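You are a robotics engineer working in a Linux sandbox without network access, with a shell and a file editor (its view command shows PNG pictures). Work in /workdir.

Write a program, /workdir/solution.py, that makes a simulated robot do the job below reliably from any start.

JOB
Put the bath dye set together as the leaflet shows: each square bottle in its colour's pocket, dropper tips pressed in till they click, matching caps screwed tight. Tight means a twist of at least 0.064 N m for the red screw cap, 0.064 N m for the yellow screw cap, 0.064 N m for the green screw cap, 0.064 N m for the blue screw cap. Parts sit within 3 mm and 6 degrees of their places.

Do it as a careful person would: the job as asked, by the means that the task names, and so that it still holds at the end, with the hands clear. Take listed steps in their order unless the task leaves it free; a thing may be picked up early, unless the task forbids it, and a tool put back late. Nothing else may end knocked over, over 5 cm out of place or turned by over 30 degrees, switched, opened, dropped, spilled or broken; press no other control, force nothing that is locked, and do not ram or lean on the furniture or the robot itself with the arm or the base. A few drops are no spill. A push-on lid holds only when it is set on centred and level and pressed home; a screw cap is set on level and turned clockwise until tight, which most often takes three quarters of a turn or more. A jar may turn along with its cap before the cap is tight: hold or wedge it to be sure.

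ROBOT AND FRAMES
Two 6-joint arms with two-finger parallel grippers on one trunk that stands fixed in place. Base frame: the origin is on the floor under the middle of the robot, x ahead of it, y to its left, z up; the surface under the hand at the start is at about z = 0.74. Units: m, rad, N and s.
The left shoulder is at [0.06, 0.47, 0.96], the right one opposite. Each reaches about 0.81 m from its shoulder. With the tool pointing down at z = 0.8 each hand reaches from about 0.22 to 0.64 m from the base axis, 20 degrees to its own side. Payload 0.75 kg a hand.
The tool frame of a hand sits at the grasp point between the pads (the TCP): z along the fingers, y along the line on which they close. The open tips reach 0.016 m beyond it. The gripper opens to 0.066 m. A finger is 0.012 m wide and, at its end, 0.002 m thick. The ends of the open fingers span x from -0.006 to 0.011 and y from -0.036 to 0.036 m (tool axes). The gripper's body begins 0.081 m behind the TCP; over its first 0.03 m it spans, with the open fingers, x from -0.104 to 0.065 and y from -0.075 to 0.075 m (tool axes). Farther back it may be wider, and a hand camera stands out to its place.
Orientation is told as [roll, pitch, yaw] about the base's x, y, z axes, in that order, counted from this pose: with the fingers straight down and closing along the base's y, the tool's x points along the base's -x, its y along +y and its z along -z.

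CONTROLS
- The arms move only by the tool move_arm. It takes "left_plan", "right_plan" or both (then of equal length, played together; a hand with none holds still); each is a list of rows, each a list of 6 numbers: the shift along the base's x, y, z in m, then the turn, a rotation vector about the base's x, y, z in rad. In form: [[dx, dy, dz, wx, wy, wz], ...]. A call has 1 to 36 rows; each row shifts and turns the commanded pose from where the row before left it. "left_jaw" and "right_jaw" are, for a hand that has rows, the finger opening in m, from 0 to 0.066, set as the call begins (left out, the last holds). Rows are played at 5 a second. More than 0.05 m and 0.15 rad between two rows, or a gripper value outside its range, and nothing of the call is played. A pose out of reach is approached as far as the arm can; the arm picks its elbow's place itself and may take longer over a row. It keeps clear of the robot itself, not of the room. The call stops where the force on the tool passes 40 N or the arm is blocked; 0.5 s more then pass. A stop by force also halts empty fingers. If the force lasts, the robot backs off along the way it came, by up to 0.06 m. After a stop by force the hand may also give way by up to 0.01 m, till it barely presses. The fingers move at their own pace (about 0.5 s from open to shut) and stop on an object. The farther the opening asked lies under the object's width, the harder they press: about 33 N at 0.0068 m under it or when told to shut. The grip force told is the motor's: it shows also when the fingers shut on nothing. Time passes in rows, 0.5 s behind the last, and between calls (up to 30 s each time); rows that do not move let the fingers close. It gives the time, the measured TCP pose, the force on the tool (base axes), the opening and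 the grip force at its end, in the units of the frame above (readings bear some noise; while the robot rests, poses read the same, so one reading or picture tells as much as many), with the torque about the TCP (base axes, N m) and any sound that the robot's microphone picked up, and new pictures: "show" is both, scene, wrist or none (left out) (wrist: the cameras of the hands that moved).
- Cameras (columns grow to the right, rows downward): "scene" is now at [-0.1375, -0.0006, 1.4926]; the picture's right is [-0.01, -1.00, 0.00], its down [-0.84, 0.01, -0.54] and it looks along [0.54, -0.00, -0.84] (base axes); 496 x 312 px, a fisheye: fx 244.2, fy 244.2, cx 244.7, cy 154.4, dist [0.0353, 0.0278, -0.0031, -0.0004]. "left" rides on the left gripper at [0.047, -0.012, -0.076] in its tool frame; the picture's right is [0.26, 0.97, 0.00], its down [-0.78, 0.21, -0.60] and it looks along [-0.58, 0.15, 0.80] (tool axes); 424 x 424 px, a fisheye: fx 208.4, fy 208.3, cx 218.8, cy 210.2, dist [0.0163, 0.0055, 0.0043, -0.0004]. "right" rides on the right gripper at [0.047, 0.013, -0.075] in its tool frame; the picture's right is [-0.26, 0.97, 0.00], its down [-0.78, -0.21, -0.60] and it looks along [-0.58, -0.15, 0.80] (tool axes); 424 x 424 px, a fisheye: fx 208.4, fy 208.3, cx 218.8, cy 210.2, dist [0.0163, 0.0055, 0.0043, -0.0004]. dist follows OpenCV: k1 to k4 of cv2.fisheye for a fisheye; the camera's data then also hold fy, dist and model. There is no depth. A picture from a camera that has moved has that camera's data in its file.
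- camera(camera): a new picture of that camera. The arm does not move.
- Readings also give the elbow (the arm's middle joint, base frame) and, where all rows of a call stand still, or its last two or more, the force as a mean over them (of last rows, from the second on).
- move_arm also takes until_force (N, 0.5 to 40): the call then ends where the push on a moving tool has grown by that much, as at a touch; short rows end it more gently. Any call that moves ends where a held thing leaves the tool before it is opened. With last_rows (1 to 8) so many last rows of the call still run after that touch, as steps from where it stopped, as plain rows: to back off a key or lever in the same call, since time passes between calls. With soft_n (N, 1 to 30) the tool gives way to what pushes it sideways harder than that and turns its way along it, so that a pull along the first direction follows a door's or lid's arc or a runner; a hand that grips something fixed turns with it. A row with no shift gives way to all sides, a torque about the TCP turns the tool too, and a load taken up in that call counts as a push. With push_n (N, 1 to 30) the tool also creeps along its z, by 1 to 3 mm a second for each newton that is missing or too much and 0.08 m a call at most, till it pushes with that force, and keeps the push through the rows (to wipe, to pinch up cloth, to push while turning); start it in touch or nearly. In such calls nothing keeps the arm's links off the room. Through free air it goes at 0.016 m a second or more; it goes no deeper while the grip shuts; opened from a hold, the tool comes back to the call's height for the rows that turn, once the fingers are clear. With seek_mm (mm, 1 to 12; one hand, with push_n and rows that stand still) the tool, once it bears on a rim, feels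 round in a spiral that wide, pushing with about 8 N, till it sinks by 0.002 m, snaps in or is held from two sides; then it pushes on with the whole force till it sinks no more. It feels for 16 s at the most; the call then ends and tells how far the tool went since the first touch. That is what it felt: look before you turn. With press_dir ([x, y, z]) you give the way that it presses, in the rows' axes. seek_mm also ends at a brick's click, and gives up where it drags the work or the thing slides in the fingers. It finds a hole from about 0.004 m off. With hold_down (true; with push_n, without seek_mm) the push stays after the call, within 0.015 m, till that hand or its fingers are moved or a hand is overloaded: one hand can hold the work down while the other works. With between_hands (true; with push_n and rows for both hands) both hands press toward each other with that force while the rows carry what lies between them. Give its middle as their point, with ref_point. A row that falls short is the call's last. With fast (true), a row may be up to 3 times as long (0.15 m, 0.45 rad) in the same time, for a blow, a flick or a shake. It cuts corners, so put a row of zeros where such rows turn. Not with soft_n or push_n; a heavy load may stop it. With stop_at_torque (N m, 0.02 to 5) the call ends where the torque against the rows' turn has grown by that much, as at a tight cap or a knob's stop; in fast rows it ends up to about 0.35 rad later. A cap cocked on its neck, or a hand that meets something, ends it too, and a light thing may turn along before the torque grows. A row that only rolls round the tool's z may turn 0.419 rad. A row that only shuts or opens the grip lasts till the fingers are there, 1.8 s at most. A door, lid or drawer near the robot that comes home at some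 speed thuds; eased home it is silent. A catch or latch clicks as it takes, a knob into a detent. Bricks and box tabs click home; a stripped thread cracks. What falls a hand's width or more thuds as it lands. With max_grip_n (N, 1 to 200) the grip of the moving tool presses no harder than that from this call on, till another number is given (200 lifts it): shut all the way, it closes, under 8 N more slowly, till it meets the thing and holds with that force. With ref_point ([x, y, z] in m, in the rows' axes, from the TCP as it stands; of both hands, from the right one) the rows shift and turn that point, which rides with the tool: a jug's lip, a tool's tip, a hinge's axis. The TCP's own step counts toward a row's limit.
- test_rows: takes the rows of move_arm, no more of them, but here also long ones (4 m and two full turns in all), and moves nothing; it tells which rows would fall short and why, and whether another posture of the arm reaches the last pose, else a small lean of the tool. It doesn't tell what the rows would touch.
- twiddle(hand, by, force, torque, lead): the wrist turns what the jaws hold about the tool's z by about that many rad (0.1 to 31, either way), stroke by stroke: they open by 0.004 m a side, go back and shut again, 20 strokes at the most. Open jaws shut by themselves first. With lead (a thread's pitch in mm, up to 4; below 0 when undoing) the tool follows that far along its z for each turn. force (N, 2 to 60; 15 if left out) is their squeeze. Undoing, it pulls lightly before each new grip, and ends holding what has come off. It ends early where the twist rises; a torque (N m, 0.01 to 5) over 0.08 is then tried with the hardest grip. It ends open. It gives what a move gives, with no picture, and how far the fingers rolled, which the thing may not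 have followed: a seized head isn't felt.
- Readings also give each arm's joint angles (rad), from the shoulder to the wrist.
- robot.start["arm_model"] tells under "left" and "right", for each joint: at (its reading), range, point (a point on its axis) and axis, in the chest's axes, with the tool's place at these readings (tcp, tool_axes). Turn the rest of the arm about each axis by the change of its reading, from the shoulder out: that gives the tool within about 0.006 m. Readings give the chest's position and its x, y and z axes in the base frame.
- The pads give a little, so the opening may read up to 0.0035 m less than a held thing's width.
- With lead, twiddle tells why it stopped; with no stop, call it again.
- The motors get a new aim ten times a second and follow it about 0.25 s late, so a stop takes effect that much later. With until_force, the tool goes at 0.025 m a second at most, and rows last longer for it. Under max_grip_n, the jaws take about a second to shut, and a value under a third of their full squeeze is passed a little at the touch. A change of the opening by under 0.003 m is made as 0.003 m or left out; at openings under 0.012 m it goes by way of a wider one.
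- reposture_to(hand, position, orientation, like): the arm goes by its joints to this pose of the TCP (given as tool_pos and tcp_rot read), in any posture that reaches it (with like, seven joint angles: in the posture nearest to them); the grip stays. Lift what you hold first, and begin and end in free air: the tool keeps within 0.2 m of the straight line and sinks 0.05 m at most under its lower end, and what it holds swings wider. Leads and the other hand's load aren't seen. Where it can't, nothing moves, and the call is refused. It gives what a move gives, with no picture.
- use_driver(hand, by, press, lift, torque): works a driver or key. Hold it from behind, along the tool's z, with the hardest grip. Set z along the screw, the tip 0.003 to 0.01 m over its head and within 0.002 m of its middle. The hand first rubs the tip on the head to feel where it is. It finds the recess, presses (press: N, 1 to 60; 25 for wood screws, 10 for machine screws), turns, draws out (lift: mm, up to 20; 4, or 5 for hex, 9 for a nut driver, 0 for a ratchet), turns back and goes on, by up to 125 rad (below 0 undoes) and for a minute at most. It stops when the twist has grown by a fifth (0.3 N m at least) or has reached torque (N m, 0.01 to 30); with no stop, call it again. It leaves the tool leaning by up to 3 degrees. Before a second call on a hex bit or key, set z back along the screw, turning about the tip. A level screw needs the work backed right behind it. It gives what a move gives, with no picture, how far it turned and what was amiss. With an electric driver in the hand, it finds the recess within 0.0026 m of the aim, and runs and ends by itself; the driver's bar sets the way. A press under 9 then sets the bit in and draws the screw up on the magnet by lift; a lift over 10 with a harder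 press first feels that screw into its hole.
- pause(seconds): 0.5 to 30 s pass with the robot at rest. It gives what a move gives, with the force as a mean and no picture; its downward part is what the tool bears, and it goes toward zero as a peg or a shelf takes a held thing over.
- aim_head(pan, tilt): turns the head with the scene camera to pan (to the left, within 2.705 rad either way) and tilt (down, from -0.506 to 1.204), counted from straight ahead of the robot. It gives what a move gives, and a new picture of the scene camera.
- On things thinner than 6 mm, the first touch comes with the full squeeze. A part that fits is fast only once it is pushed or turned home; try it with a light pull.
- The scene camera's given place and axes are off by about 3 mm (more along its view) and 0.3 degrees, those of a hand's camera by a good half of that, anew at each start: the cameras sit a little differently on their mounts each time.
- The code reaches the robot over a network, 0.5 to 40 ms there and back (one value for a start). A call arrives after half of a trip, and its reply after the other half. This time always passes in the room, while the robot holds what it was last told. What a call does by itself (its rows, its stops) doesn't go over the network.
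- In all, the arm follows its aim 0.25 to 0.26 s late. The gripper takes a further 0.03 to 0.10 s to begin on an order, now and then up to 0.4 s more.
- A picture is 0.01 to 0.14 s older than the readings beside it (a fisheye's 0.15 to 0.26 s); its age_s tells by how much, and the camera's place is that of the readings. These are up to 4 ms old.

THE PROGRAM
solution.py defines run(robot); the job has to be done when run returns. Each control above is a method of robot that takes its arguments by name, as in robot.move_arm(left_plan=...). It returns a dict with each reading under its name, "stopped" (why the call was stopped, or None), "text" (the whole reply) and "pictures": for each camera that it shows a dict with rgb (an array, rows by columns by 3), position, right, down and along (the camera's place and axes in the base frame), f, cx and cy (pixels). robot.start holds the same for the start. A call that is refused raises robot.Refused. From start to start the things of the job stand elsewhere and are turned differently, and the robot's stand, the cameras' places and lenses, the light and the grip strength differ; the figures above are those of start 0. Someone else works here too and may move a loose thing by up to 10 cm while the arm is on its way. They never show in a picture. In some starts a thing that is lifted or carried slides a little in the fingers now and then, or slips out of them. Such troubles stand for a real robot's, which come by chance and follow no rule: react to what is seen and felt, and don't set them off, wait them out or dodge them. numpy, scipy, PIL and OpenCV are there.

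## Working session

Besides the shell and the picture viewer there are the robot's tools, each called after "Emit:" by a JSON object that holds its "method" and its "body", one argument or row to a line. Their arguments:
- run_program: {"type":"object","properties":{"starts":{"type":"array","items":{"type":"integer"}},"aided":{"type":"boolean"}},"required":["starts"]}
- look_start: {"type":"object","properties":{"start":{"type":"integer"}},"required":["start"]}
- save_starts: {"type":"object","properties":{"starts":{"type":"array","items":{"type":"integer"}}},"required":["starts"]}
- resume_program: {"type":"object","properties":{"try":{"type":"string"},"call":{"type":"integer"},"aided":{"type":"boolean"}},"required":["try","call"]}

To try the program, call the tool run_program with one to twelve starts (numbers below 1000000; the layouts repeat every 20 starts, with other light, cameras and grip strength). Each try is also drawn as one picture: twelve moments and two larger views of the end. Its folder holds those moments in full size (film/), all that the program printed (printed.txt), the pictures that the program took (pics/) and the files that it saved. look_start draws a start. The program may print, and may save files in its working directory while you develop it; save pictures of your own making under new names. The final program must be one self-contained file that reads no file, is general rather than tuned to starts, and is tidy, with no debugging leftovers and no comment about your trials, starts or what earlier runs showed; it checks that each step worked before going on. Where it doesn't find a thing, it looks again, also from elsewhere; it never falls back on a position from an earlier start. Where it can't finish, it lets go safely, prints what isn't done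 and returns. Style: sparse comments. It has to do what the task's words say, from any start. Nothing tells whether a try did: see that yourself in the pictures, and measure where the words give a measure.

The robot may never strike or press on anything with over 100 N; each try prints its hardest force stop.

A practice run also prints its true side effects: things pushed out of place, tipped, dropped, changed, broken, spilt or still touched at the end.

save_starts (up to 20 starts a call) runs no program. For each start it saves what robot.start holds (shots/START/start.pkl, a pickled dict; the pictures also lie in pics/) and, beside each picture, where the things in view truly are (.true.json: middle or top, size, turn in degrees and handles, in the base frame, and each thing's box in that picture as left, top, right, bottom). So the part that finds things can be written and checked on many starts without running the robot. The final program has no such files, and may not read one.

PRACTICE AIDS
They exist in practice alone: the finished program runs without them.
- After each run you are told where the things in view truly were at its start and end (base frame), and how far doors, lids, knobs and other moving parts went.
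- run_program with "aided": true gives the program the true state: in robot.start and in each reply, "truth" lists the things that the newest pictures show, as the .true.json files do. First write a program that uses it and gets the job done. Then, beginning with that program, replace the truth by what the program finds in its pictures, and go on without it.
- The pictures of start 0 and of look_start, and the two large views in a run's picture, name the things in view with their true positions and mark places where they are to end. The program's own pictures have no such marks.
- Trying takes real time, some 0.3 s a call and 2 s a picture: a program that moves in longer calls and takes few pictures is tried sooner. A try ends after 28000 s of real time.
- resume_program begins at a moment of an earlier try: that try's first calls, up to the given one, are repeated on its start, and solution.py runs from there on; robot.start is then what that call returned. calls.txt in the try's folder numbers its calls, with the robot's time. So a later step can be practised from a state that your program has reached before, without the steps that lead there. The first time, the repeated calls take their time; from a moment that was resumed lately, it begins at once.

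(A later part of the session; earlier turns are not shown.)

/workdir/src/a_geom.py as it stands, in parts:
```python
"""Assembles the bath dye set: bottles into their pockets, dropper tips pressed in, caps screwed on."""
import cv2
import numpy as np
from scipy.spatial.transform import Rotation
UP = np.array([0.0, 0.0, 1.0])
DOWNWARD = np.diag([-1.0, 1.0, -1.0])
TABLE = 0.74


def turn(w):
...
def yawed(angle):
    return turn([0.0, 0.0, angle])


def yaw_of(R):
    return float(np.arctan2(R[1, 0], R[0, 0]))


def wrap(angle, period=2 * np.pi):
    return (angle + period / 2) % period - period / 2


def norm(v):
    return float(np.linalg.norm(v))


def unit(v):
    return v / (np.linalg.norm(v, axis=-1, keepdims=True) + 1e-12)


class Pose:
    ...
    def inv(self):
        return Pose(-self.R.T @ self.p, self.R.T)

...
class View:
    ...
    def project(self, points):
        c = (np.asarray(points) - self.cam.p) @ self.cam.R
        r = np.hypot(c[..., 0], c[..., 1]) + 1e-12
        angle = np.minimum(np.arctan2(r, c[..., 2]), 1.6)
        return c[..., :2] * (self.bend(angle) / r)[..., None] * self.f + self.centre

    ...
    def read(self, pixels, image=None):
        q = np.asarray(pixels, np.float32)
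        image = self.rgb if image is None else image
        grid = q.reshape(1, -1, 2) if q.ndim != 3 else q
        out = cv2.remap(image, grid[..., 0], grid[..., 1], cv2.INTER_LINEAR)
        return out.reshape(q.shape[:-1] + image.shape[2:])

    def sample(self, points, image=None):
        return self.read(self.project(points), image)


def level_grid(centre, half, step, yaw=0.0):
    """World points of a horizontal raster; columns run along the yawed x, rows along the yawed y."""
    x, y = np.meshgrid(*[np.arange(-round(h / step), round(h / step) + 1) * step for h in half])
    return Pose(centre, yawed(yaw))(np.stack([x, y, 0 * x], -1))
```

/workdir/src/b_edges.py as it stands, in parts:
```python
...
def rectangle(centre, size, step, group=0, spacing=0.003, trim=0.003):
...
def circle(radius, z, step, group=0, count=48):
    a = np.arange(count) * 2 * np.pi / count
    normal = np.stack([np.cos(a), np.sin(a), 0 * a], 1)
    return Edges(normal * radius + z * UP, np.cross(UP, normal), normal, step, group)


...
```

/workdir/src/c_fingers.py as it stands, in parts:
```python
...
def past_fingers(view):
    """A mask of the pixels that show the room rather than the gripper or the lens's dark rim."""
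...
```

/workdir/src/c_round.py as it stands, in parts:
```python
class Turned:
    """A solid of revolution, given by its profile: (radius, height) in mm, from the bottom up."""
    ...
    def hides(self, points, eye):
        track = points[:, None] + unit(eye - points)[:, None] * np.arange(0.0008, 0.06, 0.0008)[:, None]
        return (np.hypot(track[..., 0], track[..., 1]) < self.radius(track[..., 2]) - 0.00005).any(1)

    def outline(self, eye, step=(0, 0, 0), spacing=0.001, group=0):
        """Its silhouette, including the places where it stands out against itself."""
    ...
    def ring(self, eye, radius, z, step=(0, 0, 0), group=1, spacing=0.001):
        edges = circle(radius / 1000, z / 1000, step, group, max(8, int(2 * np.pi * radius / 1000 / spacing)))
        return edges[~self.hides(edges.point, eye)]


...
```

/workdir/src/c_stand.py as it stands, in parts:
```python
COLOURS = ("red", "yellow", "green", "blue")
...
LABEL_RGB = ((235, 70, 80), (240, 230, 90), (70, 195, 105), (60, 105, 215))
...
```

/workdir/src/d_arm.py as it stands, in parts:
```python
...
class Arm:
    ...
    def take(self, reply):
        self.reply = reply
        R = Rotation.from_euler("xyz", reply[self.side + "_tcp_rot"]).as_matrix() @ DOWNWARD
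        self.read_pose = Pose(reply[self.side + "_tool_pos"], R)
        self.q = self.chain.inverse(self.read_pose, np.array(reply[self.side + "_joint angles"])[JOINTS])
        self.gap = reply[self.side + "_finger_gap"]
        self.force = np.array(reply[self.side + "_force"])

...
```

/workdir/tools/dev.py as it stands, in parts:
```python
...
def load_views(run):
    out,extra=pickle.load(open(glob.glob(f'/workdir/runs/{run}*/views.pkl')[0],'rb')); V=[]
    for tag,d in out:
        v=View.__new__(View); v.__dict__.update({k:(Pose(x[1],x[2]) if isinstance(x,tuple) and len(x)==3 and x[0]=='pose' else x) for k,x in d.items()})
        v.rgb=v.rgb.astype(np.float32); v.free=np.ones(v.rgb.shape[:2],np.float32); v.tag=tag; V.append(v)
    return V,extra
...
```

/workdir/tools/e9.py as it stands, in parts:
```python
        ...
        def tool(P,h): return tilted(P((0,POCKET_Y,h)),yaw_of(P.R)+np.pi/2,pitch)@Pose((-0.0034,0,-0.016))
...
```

```bash
cd /workdir && sed -n '/^def run/,$p' runs/014*/solution.py; cut -c1-200 runs/014*/printed.txt | grep -v "truth dye\|lag" | head -70; cut -c1-170 runs/016*/printed.txt | head -40
```

```text
def run(robot):
    S=marked('012','c'); L,R=restore(robot,S); cur=Pose(*S['cur'])
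    try:
        a=R; a.move(a.pose.raised(0.05),hand([0.28,-0.1,0.92]),hand([0.28,-0.44,0.9]))
        rel=pick(a,CAP,Pose([.273,-.445,.746]),0.040,0.04,tag='cap',x=0.0005)
        a.move(hand([0.28,-0.44,0.93]),hand([0.3,-0.05,0.93]))
        def tool(h): return Pose(cur(pocket_centre(1)+(0.040+h)*UP))@rel.inv()
        go(a,tool(0.05)); cur=restand(a,cur); spot(a,CAP,a.pose@rel,'over',sig=.001)
        go(a,tool(0.03),step=.005); cur=restand(a,cur)
        go(a,tool(0.018),step=.005); cur=restand(a,cur)
        mark(robot,[L,R],'d',cur=(cur.p,cur.R),rel=(rel.p,rel.R))
        for h in np.arange(0.015,-0.01,-0.002):
            a.move(tool(h),learn=False); rep(a,tool(0),f'down {h:.3f}')
            if a.force[2]>10: break
        keep(a.look(),'set'); tell(a,'yellow s','stand')
        a.relax(); rep(a)
        mark(robot,[L,R],'e',cur=(cur.p,cur.R),rel=(rel.p,rel.R))
        for by in (0.5,1.0,2.0,3.0,6.0):
            a.take(robot.twiddle(hand='right',by=by,force=15,torque=0.075,lead=3)); rep(a,tool(0),f'tw {by}'); print(a.reply['right_joint angles']); keep(a.look(),'tw'); tell(a,'yellow s','stand')
    finally: dump((state([L,R])))
  spot cap 122 156 [ 273.68 -446.07  745.44] [ 0.   -0.27 -0.  ] in tool [  0.53  -0.45 101.79]
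  spot cap 93 155 [ 273.54 -445.61  743.24] [-0.03 -0.12 -0.  ] in tool [ 1.05  0.66 65.89]
163.3 right  p [ 277.31 -445.21  788.64] err [3.27 0.4  1.4 ] [-0.13 -0.45 -0.07] F [ 4.   0.7 -3.9] M [-0.01, 0.02, 0.04] gap 39.9 g 0.0
  spot cap 126 156 [ 274.64 -445.63  745.14] [-0.25 -0.18 -0.  ] in tool [ 3.01 -0.32 43.48]
165.9 right  p [ 274.52 -444.98  784.08] err [-0.62  0.64 -1.05] [-0.06 -0.04  0.22] F [ 1.6 -0.6  2.9] M [-0.01, 0.0, -0.03] gap 39.9 g 0.0
  spot cap 53 155 [ 274.62 -445.21  745.1 ] [-0.21 -0.14 -0.  ] in tool [-0.07 -0.19 38.98]
167.5 right closed p [ 273.32 -445.2   783.06] F [-0.3 -1.6  4.2] M [0.06, -0.11, -0.03] gap 25.1 g 23.3
169.3 right lifted p [ 272.41 -445.7   821.89] F [-1.   0.7 -4.1] M [0.05, -0.13, -0.01] gap 25.1 g 23.5
  spot capheld 82 93 [ 273.25 -445.78  784.02] [-0.47 -0.09  0.11] in tool [-0.95  0.01 37.87]
180.0 right  p [341.82   1.22 904.7 ] err [1.87 1.41 3.32] [ 0.52 -0.12  0.06] F [-1.1 -2.2 -2.9] M [0.01, -0.04, 0.01] gap 25.1 g 24.1
  stand 332 528 [2.98 4.3  2.49] [ 0.22 -0.34 -0.15]
  spot over 75 91 [342.81   1.44 867.09] [ 0.4  -0.11  0.06] in tool [-0.91 -0.12 37.61]
184.3 right  p [342.11   4.32 882.67] err [-0.33  0.63 -1.37] [ 0.12  0.16 -0.  ] F [ 5.6 10.2 -0.3] M [-0.06, 0.09, 0.03] gap 25.1 g 23.5
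  stand 441 518 [-2.81 -3.27 -1.68] [-0.01  0.22  0.02]
189.3 right  p [339.47   0.8  870.17] err [-0.35  0.38 -0.14] [ 0.19 -0.11  0.12] F [2.1 3.4 1.8] M [-0.08, 0.11, 0.0] gap 25.1 g 24.1
  stand 419 509 [-1.29 -0.04 -0.65] [-0.18  0.02  0.17]
MARK d 189.3
190.2 right down 0.015 p [338.68  -0.18 865.97] err [ 0.35 -0.67 14.41] [ 0.14 -0.11  0.14] F [2.1 4.7 2. ] M [-0.1, 0.07, 0.04] gap 25.1 g 23.5
190.9 right down 0.013 p [338.18  -0.08 865.66] err [-0.15 -0.57 14.11] [ 0.02 -0.06  0.08] F [-2.3 -5.5  0.1] M [0.19, -0.03, -0.02] gap 25.1 g 24.1
191.8 right down 0.011 p [338.96   1.33 865.69] err [ 0.63  0.85 14.13] [ 0.32 -0.33  0.08] F [-1.7 -2.9  0.9] M [-0.04, 0.07, -0.02] gap 25.1 g 24.0
192.5 right down 0.009 p [339.48  -0.07 863.07] err [ 1.15 -0.55 11.51] [ 0.31 -0.1  -0.08] F [0.7 2.7 1.7] M [-0.12, 0.02, 0.02] gap 25.1 g 23.6
193.2 right down 0.007 p [339.58   0.16 859.47] err [ 1.25 -0.33  7.92] [ 0.03 -0.23 -0.07] F [-5.4 -7.8  0.3] M [0.02, 0.02, 0.0] gap 25.1 g 23.9
194.0 right down 0.005 p [338.87   0.86 858.86] err [0.54 0.37 7.31] [ 0.14 -0.11  0.21] F [0.3 0.2 0.9] M [0.12, -0.09, -0.01] gap 25.1 g 24.6
194.8 right down 0.003 p [338.87   0.86 858.76] err [0.54 0.37 7.21] [ 0.14 -0.11  0.33] F [2.6 2.4 7.9] M [-0.18, 0.08, -0.01] gap 25.0 g 23.5
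195.7 right down 0.001 p [340.46   1.28 858.49] err [2.13 0.79 6.94] [ 0.32 -0.44  0.33] F [ 4.7  3.6 10.7] M [-0.3, 0.12, 0.04] gap 25.0 g 24.6
   truth yellow stock bottle [0.341, 0.001, 0.788] -93.0 0
   truth yellow screw cap [0.341, 0.001, 0.839] -90.0 0
196.6 right  p [340.76   1.38 858.49] F [3.7 5.9 2.3] M [-0.13, 0.13, -0.03] gap 25.0 g 23.8
MARK e 196.6
201.4 right tw 0.5 p [341.06   1.09 858.4 ] err [2.73 0.6  6.85] [  0.5   -0.45 -28.08] F [2.5 4.2 0.1] M [-0.07, 0.07, -0.01] gap 39.2 g 0.1 fingers rolled: 0.506 strokes: 1
[1.023, 0.791, 0.0, 1.025, 0.016, 1.328, 1.487]
   truth yellow stock bottle [0.341, 0.0, 0.788] -96.0 0
   truth yellow screw cap [0.341, 0.0, 0.839] -118.0 0
207.8 right tw 1.0 p [340.76   1.08 858.9 ] err [2.43 0.6  7.34] [  0.65  -0.11 -85.26] F [-1.8 -2.5 -0.9] M [0.11, -0.08, 0.02] gap 39.2 g 0.1 fingers rolled: 0.995 strokes: 1
[1.023, 0.789, 0.0, 1.025, 0.017, 1.33, 2.484]
   truth yellow stock bottle [0.341, 0.0, 0.788] -96.0 0
   truth yellow screw cap [0.341, 0.0, 0.839] -175.0 0
228.9 right tw 2.0 p [340.45   1.79 860.62] err [2.12 1.3  9.06] [  0.72  -0.34 -78.68] F [-3.7 -6.3 -1.7] M [0.09, -0.11, -0.02] gap 39.5 g 0.1 fingers rolled: 2.007 strokes: 2
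[1.025, 0.789, 0.0, 1.019, 0.016, 1.335, 2.372]
   truth yellow stock bottle [0.342, 0.001, 0.788] -94.0 0
   truth yellow screw cap [0.342, 0.001, 0.838] 75.0 0
257.1 right tw 3.0 p [342.24   2.32 860.16] err [3.91 1.83 8.6 ] [  1.31  -0.52 -98.67] F [-3.  -5.4 -0.4] M [0.14, -0.06, 0.03] gap 55.8 g 0.1 fingers rolled: 3.002 strokes: 3
[1.025, 0.791, 0.0, 1.019, 0.007, 1.328, 2.723]
   truth yellow stock bottle [0.341, 0.0, 0.788] -96.0 0
   truth yellow screw cap [0.341, 0.0, 0.836] -100.0 0
306.8 right tw 6.0 p [341.75   1.54 855.76] err [3.42 1.06 4.2 ] [  0.92  -0.97 -46.63] F [-0.8  0.1  0.2] M [0.09, -0.03, 0.0] gap 38.2 g 0.1 fingers rolled: 5.986 strokes: 4
[1.025, 0.791, 0.0, 1.035, 0.007, 1.312, 1.815]
   truth yellow stock bottle [0.342, 0.0, 0.788] -93.0 0
   truth yellow screw cap [0.342, 0.0, 0.833] -76.0 0
359.2 right pause p [339.75   1.99 865.93] F [0.  0.2 3.3] M [-0.08, -0.02, 0.24] gap 19.1 g 24.5
361.8 right pause p [339.75   1.99 865.93] F [-0.2 -1.4  4.6] M [-0.04, -0.04, 0.23] gap 19.1 g 23.9
364.3 right pause p [339.75   1.89 865.93] F [-1.4 -0.5  3.8] M [-0.04, 0.0, 0.2] gap 19.1 g 24.3
365.6 right 0 1.477 p [339.85   2.2  865.84] F [ 2.3  3.6 10.5] M [-0.32, 0.13, 0.21] gap 19.2 g 24.1
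367.0 right 1 1.497 p [339.85   2.   865.94] F [-6.  -7.   1.6] M [0.13, 0.0, 0.24] gap 19.2 g 24.2
368.3 right 2 1.508 p [339.95   2.1  865.95] F [-0.6  0.4  6.5] M [-0.27, 0.13, 0.3] gap 19.2 g 24.2
369.7 right 3 1.529 p [339.94   2.41 865.85] F [0.7 3.  9.2] M [-0.29, 0.13, 0.26] gap 19.2 g 24.2
   truth dye stand [0.331, -0.03, 0.757] -94.0 0
   truth yellow stock bottle [0.341, 0.001, 0.788] -97.0 0
   truth yellow screw cap [0.342, 0.001, 0.833] -94.0 1
371.1 right 4 1.552 p [339.74   2.51 865.86] F [-0.7  1.2  6.7] M [-0.14, -0.03, 0.31] gap 19.4 g 24.2
372.5 right 5 1.576 p [339.54   2.51 865.85] F [-0.8  0.2  6.1] M [-0.04, 0.08, 0.23] gap 19.4 g 23.9
373.8 right 6 1.6 p [339.44   2.71 865.66] F [0.4 3.6 8. ] M [-0.25, 0.1, 0.22] gap 19.5 g 24.6
375.2 right 7 1.611 p [339.33   2.82 865.57] F [ 1.9  5.1 10.6] M [-0.28, 0.13, 0.29] gap 19.5 g 24.2
   truth dye stand [0.331, -0.03, 0.757] -94.0 0
   truth yellow stock bottle [0.341, 0.0, 0.788] -97.0 0
   truth yellow screw cap [0.342, 0.001, 0.833] -94.0 0
376.5 right 8 1.637 p [338.94   2.71 865.65] F [0.1 4.9 8.7] M [-0.39, 0.2, 0.23] gap 19.5 g 24.5
377.9 right 9 1.662 p [338.63   2.91 865.66] F [-2.7 -2.2  3.6] M [-0.01, 0.09, 0.22] gap 19.5 g 24.0
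379.2 right 10 1.682 p [338.63   3.01 865.66] F [-0.3  2.6  6.5] M [-0.38, 0.17, 0.22] gap 19.5 g 24.3
380.6 right 11 1.705 p [338.43   3.21 865.66] F [-3.5 -1.4  2.2] M [-0.05, 0.04, 0.15] gap 19.4 g 24.0
   truth dye stand [0.331, -0.03, 0.757] -94.0 0
   truth yellow stock bottle [0.341, 0.0, 0.788] -97.0 0
   truth yellow screw cap [0.341, 0.0, 0.833] -94.0 0
381.9 right 12 1.733 p [338.63   3.22 865.77] F [-2.7 -1.7  3.3] M [0.0, 0.05, 0.1] gap 18.0 g 24.2
383.3 right 13 1.758 p [338.22   4.02 865.77] F [-2.6 -3.   2.9] M [0.1, -0.07, 0.0] gap 15.1 g 23.5
384.6 right 14 1.777 p [338.42   3.92 865.87] F [0.1 2.5 4.9] M [-0.06, 0.1, 0.05] gap 14.9 g 24.5
386.0 right 15 1.796 p [338.52   4.02 865.97] F [-0.7  3.4  5.5] M [-0.09, 0.15, 0.05] gap 14.9 g 24.3
   truth dye stand [0.331, -0.03, 0.757] -94.0 0
   truth yellow stock bottle [0.342, -0.001, 0.789] -94.0 3
   truth yellow screw cap [0.344, -0.003, 0.834] -91.0 3
```

```bash
cd /workdir && python3 - <<'E'
import re
s=open('src/a_geom.py').read()
s=s.replace('import cv2\nimport numpy','from functools import cached_property\n\nimport cv2\nimport numpy')
s=s.replace('''        return self.read(self.project(points), image)
''','''        return self.read(self.project(points), image)

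    def hide(self, points):
        """Marks the pixels within the points' outline as showing nothing of use."""
        cv2.fillConvexPoly(self.free, cv2.convexHull(np.round(self.project(points)).astype(np.int32)), 0)

    @cached_property
    def smooth(self):
        return cv2.GaussianBlur(self.rgb, (0, 0), 0.8)

    @cached_property
    def grain(self):
        """The direction across the edges as a doubled angle, of length 1 where they are strong."""
        gx, gy = [cv2.Sobel(self.smooth, cv2.CV_32F, *order) / 8 for order in ((1, 0), (0, 1))]
        xx, xy, yy = (gx * gx).mean(2), (gx * gy).mean(2), (gy * gy).mean(2)
        return np.stack([xx - yy, 2 * xy], -1) / (xx + yy + 2.5 ** 2)[..., None]

    @cached_property
    def likeness(self):
        """How much each pixel looks like each of the colours, and like white."""
        hue, _, top = np.moveaxis(cv2.cvtColor(self.smooth, cv2.COLOR_RGB2HSV), -1, 0)
        saturation = (top - self.smooth.min(-1)) / (top + 10)
        out = {colour: ramp(saturation, 0.2, 0.35) * ramp(np.abs(wrap(hue - middle, 360)), width + 6, width - 4)
               for colour, (middle, width) in HUES.items()}
        return {**out, "white": ramp(saturation, 0.45, 0.28) * ramp(top, 55, 105)}
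''')
s=s.replace('''TABLE = 0.74
''','''TABLE = 0.74
HUES = {"red": (355, 24), "yellow": (46, 22), "green": (140, 40), "blue": (222, 35)}
''')
s=s.replace('''def unit(v):''','''def ramp(value, zero, one):
    return np.clip((value - zero) / (one - zero), 0, 1)


def unit(v):''')
open('src/a_geom.py','w').write(s)
s=open('src/c_round.py').read()
s=s[:s.index('\n\nTIP = ')]
s+='''
    def inside(self, heights):
        return np.vstack([circle(0.6 * self.radius(z / 1000), z / 1000, 0, count=6).point for z in heights])

    def hull(self):
        return np.vstack([circle(r + 0.001, z, 0, count=12).point for r, z in self.profile])
'''
open('src/c_round.py','w').write(s)
E
cat > src/c_sorts.py <<'E'


class Part:
    """A loose part. hold is its frame in the tool's; entry and seat are heights of its frame over the stand's top."""
    yaws = (0.0,)
    least = 0.3

    def __init__(self, colour):
        self.colour, self.pocket = colour, COLOURS.index(colour)
        self.name = f"{colour} {self.sort}"
        self.pose = None

    def edges(self, eye):
        return self.solid.outline(eye)

    def hull(self):
        return self.solid.hull()


class Bottle(Part):
    sort = "bottle"
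    solid = Turned([(0, 61), (12.75, 61), (12.75, 63), (9.75, 63), (9.75, 76), (0, 76)])
    yaws = np.radians(np.arange(0, 90, 10))
    bottom, top, radius = 0.0, 0.076, 0.02
    hold, width, opening = (0.0034, 0.0585), 0.034, 0.052
    entry, seat = 0.0, -0.024

    def edges(self, eye):
        dye = np.array(LABEL_RGB[self.pocket], float)
        square = rectangle((0, 0, 0.0535), (0.0308, 0.0308), -unit(dye - dye.mean()), 2, 0.001)
        return self.solid.outline(eye) + self.solid.ring(eye, 6.5, 76) + square[~self.solid.hides(square.point, eye)]

    def patches(self, eye):
        dye = circle(0.0142, 0.0535, 0, count=16).point
        return {"white": circle(0.0081, 0.076, 0, count=8).point, self.colour: dye[~self.solid.hides(dye, eye)]}

    def hull(self):
        return np.vstack([self.solid.hull(), box((-0.018, 0.018), (-0.018, 0.018), (0.024, 0.061), 0.04)])


class Tip(Part):
    sort = "dropper tip"
    solid = Turned([(0, -10.8), (5.5, -10.8), (6.5, -8), (6.5, 0), (9.6, 0), (9.6, 1.2), (6.1, 1.2), (6.1, 10.7), (1.9, 21.9), (0, 21.9)])
    bottom, top, radius = -0.0108, 0.022, 0.01
    hold, width, opening = (0.0034, 0.0195), 0.0122, 0.03
    entry, seat = 0.063, 0.0548

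    def __init__(self, colour):
        super().__init__(colour)
        self.name = f"dropper tip of the {colour} bottle"

    def patches(self, eye):
        return {"white": self.solid.inside((0.6, 6, 14))}


class Cap(Part):
    sort = "cap"
    solid = Turned([(0, 0), (13.9, 0), (13.9, 18.5), (10.4, 22), (10.0, 39.5), (8.7, 41), (0, 41)])
    bottom, top, radius = 0.0, 0.041, 0.014
    hold, width, opening = (0.0005, 0.025), 0.0278, 0.044
    entry, seat = 0.077, 0.0445

    def patches(self, eye):
        return {self.colour: self.solid.inside((5, 15, 28, 38))}


def rate(view, part, pose, shifts):
    """How well the picture shows the part at pose, for each of the shifts: 0 to 1."""
    eye = pose.inv()(view.cam.p)
    score = np.ones(len(shifts))
    for colour, points in part.patches(eye).items():
        pixels = view.project(pose(points) + shifts[:, None])
        free = view.read(pixels, view.free)
        score *= ramp((view.read(pixels, view.likeness[colour]) * free).sum(1) / (free.sum(1) + 1), 0.1, 0.6)
    likely, spins = score > 0.2, np.zeros(len(shifts))
    score[~likely] = 0
    if likely.any():
        matches = []
        for spin in part.yaws:
            spun = pose @ Pose((0, 0, 0), yawed(spin))
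            edges = part.edges(spun.inv()(view.cam.p))[::2]
            points = spun(edges.point)
            x, y = unit(view.project(spun(edges.point + 1e-4 * edges.tangent)) - view.project(points)).T
            pixels = view.project(points + shifts[likely, None])
            free = view.read(pixels, view.free)
            agree = (view.read(pixels, view.grain) * np.stack([y * y - x * x, -2 * x * y], 1)).sum(2)
            matches.append((agree * free).sum(1) / np.maximum(free.sum(1), 0.6 * len(edges)))
        score[likely] *= np.max(matches, 0)
        spins[likely] = np.take(part.yaws, np.argmax(matches, 0))
    return score, spins


def scan(view, part, centre, half):
    """The places about centre, and at its height, where the part seems to stand: (score, pose), best first."""
    found, tile = [], min(half, 0.02)
    for middle in level_grid(centre, (half - tile, half - tile), 2 * tile).reshape(-1, 3):
        sight = middle + part.top * UP - view.cam.p
        if sight @ view.cam.R[:, 2] < 0.4 * norm(sight) or -sight[2] < 0.5 * norm(sight):
            continue
        shifts = level_grid((0, 0, 0), (tile, tile), 1.3 * norm(sight) / view.f[0]).reshape(-1, 3)
        score, spins = rate(view, part, Pose(middle), shifts)
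        best = np.argmax(score)
        if score[best] > 0.6 * part.least:
            found.append((float(score[best]), Pose(middle + shifts[best], yawed(spins[best]))))
    kept = []
    for score, pose in sorted(found, key=lambda item: -item[0]):
        if all(norm(pose.p - other.p) > 0.025 for _, other in kept):
            kept.append((score, pose))
    return kept
E
python3 - <<'E'
s=open('/workdir/src/a_geom.py').read()
s+='''

def box(x, y, z, spacing=0.012):
    """Points that fill a box, given its extent along each axis."""
    axes = [np.linspace(low, high, int((high - low) / spacing) + 2) for low, high in (x, y, z)]
    return np.stack(np.meshgrid(*axes), -1).reshape(-1, 3)
'''
open('/workdir/src/a_geom.py','w').write(s)
E
mv src/c_sorts.py src/c_types.py
cat > tools/k7.py <<'E'
exec(open('/workdir/tools/dev.py').read())
V,e=load_views('010')
ims=[]
for i in (4,5,7,8,9,26,27,29,33):
    v=V[i]; v.free=past_fingers(v); c=v.tool.p.copy(); marks=[]
    for part,z in [(Bottle(c_),.743) for c_ in COLOURS]+[(Cap(c_),.743) for c_ in COLOURS]+[(Tip('red'),.757)]:
        t=time.time(); r=scan(v,part,np.r_[c[:2],z],0.2)
        if r: print(i,part.name,'%.1fs'%(time.time()-t),[(round(s,2),np.round(p.p[:2]*1e3).tolist(),round(np.degrees(yaw_of(p.R)))) for s,p in r[:6]])
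E
python3 tools/k7.py
```

```text
4 red bottle 3.6s [(0.81, [222.0, 260.0], 10), (0.23, [288.0, 352.0], 60), (0.23, [392.0, 348.0], 70), (0.2, [288.0, 403.0], 30), (0.19, [274.0, 435.0], 60)]
4 yellow bottle 1.9s [(0.86, [216.0, 393.0], 0), (0.25, [376.0, 313.0], 70), (0.2, [232.0, 371.0], 10)]
4 blue bottle 0.5s [(0.81, [219.0, 327.0], 0)]
4 red cap 0.9s [(0.36, [281.0, 315.0], 0), (0.32, [239.0, 451.0], 0), (0.32, [283.0, 237.0], 0), (0.28, [442.0, 347.0], 0), (0.25, [239.0, 495.0], 0), (0.22, [282.0, 355.0], 0)]
4 yellow cap 0.5s [(0.74, [217.0, 394.0], 0), (0.43, [433.0, 313.0], 0), (0.39, [402.0, 318.0], 0), (0.34, [416.0, 528.0], 0), (0.24, [397.0, 510.0], 0), (0.19, [358.0, 494.0], 0)]
4 blue cap 0.4s [(0.24, [218.0, 305.0], 0)]
4 dropper tip of the red bottle 0.9s [(0.69, [220.0, 296.0], 0), (0.52, [304.0, 455.0], 0), (0.45, [250.0, 308.0], 0), (0.45, [303.0, 524.0], 0), (0.43, [247.0, 374.0], 0), (0.42, [325.0, 363.0], 0)]
5 red bottle 2.1s [(0.69, [222.0, 259.0], 10)]
5 yellow bottle 0.7s [(0.84, [218.0, 392.0], 80)]
5 blue bottle 0.7s [(0.72, [220.0, 326.0], 0)]
5 red cap 0.7s [(0.31, [239.0, 252.0], 0), (0.2, [239.0, 451.0], 0), (0.2, [250.0, 363.0], 0)]
5 dropper tip of the red bottle 0.7s [(0.52, [230.0, 364.0], 0), (0.39, [329.0, 403.0], 0), (0.3, [229.0, 423.0], 0), (0.3, [319.0, 263.0], 0), (0.28, [300.0, 523.0], 0), (0.28, [250.0, 408.0], 0)]
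7 red bottle 2.6s [(0.77, [223.0, 259.0], 0), (0.34, [277.0, 344.0], 60), (0.22, [265.0, 453.0], 30)]
7 yellow bottle 1.8s [(0.84, [217.0, 392.0], 0), (0.26, [216.0, 366.0], 70), (0.19, [337.0, 486.0], 50)]
7 blue bottle 0.6s [(0.87, [220.0, 326.0], 0)]
7 red cap 0.7s [(0.26, [193.0, 448.0], 0), (0.26, [219.0, 261.0], 0), (0.24, [394.0, 531.0], 0), (0.23, [207.0, 535.0], 0), (0.22, [239.0, 477.0], 0), (0.22, [240.0, 449.0], 0)]
7 yellow cap 0.5s [(0.69, [234.0, 397.0], 0), (0.31, [386.0, 339.0], 0)]
7 green cap 0.3s [(0.35, [399.0, 287.0], 0)]
7 dropper tip of the red bottle 0.9s [(0.66, [240.0, 294.0], 0), (0.52, [241.0, 397.0], 0), (0.48, [239.0, 361.0], 0), (0.4, [304.0, 352.0], 0), (0.38, [243.0, 422.0], 0), (0.38, [312.0, 484.0], 0)]
8 red bottle 1.9s [(0.69, [221.0, 263.0], 10), (0.21, [261.0, 370.0], 40)]
8 yellow bottle 1.2s [(0.83, [216.0, 392.0], 0), (0.27, [213.0, 367.0], 70)]
8 blue bottle 0.5s [(0.73, [218.0, 328.0], 0)]
8 red cap 0.7s [(0.34, [238.0, 449.0], 0), (0.25, [224.0, 265.0], 0), (0.25, [239.0, 513.0], 0), (0.22, [195.0, 446.0], 0), (0.22, [195.0, 553.0], 0), (0.2, [254.0, 356.0], 0)]
8 yellow cap 0.4s [(0.42, [238.0, 396.0], 0), (0.29, [387.0, 337.0], 0)]
8 blue cap 0.4s [(0.19, [230.0, 312.0], 0)]
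8 dropper tip of the red bottle 0.8s [(0.48, [226.0, 362.0], 0), (0.45, [246.0, 285.0], 0), (0.4, [245.0, 396.0], 0), (0.4, [306.0, 344.0], 0), (0.37, [356.0, 402.0], 0), (0.32, [231.0, 424.0], 0)]
9 red bottle 1.3s [(0.26, [248.0, 367.0], 40)]
9 yellow bottle 1.8s [(0.75, [219.0, 392.0], 0), (0.19, [207.0, 365.0], 50)]
9 red cap 0.7s [(0.32, [235.0, 219.0], 0), (0.27, [221.0, 269.0], 0), (0.21, [196.0, 449.0], 0), (0.2, [238.0, 502.0], 0), (0.2, [255.0, 357.0], 0), (0.19, [257.0, 436.0], 0)]
9 yellow cap 0.4s [(0.19, [215.0, 386.0], 0), (0.18, [228.0, 416.0], 0)]
9 blue cap 0.3s [(0.3, [234.0, 298.0], 0)]
9 dropper tip of the red bottle 0.7s [(0.59, [227.0, 365.0], 0), (0.41, [240.0, 286.0], 0), (0.31, [240.0, 429.0], 0), (0.29, [246.0, 386.0], 0), (0.28, [336.0, 387.0], 0)]
26 red bottle 3.7s [(0.46, [390.0, -332.0], 70), (0.33, [372.0, -368.0], 80), (0.27, [327.0, -215.0], 40), (0.23, [363.0, -343.0], 20)]
26 yellow bottle 1.1s [(0.24, [268.0, -432.0], 80)]
26 red cap 1.1s [(0.79, [274.0, -326.0], 0), (0.33, [424.0, -343.0], 0), (0.32, [390.0, -340.0], 0), (0.32, [449.0, -344.0], 0), (0.31, [225.0, -265.0], 0), (0.27, [246.0, -502.0], 0)]
26 yellow cap 0.4s [(0.87, [273.0, -447.0], 0)]
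26 green cap 0.4s [(0.75, [275.0, -266.0], 0)]
26 blue cap 0.3s [(0.85, [274.0, -387.0], 0)]
26 dropper tip of the red bottle 0.7s [(0.85, [337.0, -385.0], 0), (0.81, [337.0, -441.0], 0), (0.78, [337.0, -272.0], 0), (0.53, [436.0, -319.0], 0), (0.49, [446.0, -365.0], 0), (0.38, [334.0, -326.0], 0)]
27 red bottle 3.0s [(0.38, [391.0, -333.0], 80), (0.27, [374.0, -368.0], 80), (0.18, [266.0, -324.0], 10)]
27 yellow bottle 1.0s [(0.24, [271.0, -429.0], 70)]
27 red cap 0.9s [(0.78, [273.0, -324.0], 0), (0.37, [391.0, -343.0], 0), (0.35, [500.0, -343.0], 0), (0.31, [450.0, -343.0], 0), (0.26, [253.0, -506.0], 0), (0.2, [489.0, -319.0], 0)]
27 yellow cap 0.5s [(0.85, [274.0, -446.0], 0)]
27 green cap 0.4s [(0.7, [274.0, -265.0], 0), (0.21, [271.0, -231.0], 0)]
27 blue cap 0.4s [(0.9, [273.0, -386.0], 0)]
27 dropper tip of the red bottle 0.9s [(0.88, [338.0, -385.0], 0), (0.82, [337.0, -440.0], 0), (0.81, [338.0, -327.0], 0), (0.79, [338.0, -271.0], 0), (0.5, [442.0, -319.0], 0), (0.39, [456.0, -364.0], 0)]
29 red bottle 2.5s [(0.4, [394.0, -340.0], 0), (0.26, [378.0, -369.0], 30)]
29 red cap 0.8s [(0.68, [275.0, -325.0], 0), (0.4, [459.0, -335.0], 0), (0.34, [494.0, -343.0], 0), (0.29, [418.0, -334.0], 0), (0.23, [383.0, -347.0], 0), (0.2, [391.0, -295.0], 0)]
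29 yellow cap 0.4s [(0.83, [274.0, -446.0], 0)]
29 blue cap 0.4s [(0.73, [274.0, -385.0], 0)]
29 dropper tip of the red bottle 0.9s [(0.77, [338.0, -384.0], 0), (0.76, [338.0, -441.0], 0), (0.73, [339.0, -327.0], 0), (0.72, [339.0, -270.0], 0), (0.54, [439.0, -331.0], 0), (0.46, [502.0, -362.0], 0)]
33 red cap 0.9s [(0.86, [278.0, -325.0], 0), (0.27, [220.0, -287.0], 0), (0.22, [212.0, -521.0], 0), (0.19, [203.0, -365.0], 0), (0.19, [214.0, -456.0], 0)]
33 yellow cap 0.4s [(0.84, [275.0, -448.0], 0), (0.63, [294.0, -465.0], 0)]
33 green cap 0.4s [(0.81, [278.0, -264.0], 0)]
33 blue cap 0.4s [(0.87, [276.0, -386.0], 0)]
33 dropper tip of the red bottle 0.8s [(0.44, [340.0, -385.0], 0), (0.42, [339.0, -442.0], 0), (0.28, [267.0, -419.0], 0), (0.23, [305.0, -261.0], 0), (0.23, [280.0, -358.0], 0), (0.23, [247.0, -280.0], 0)]
```

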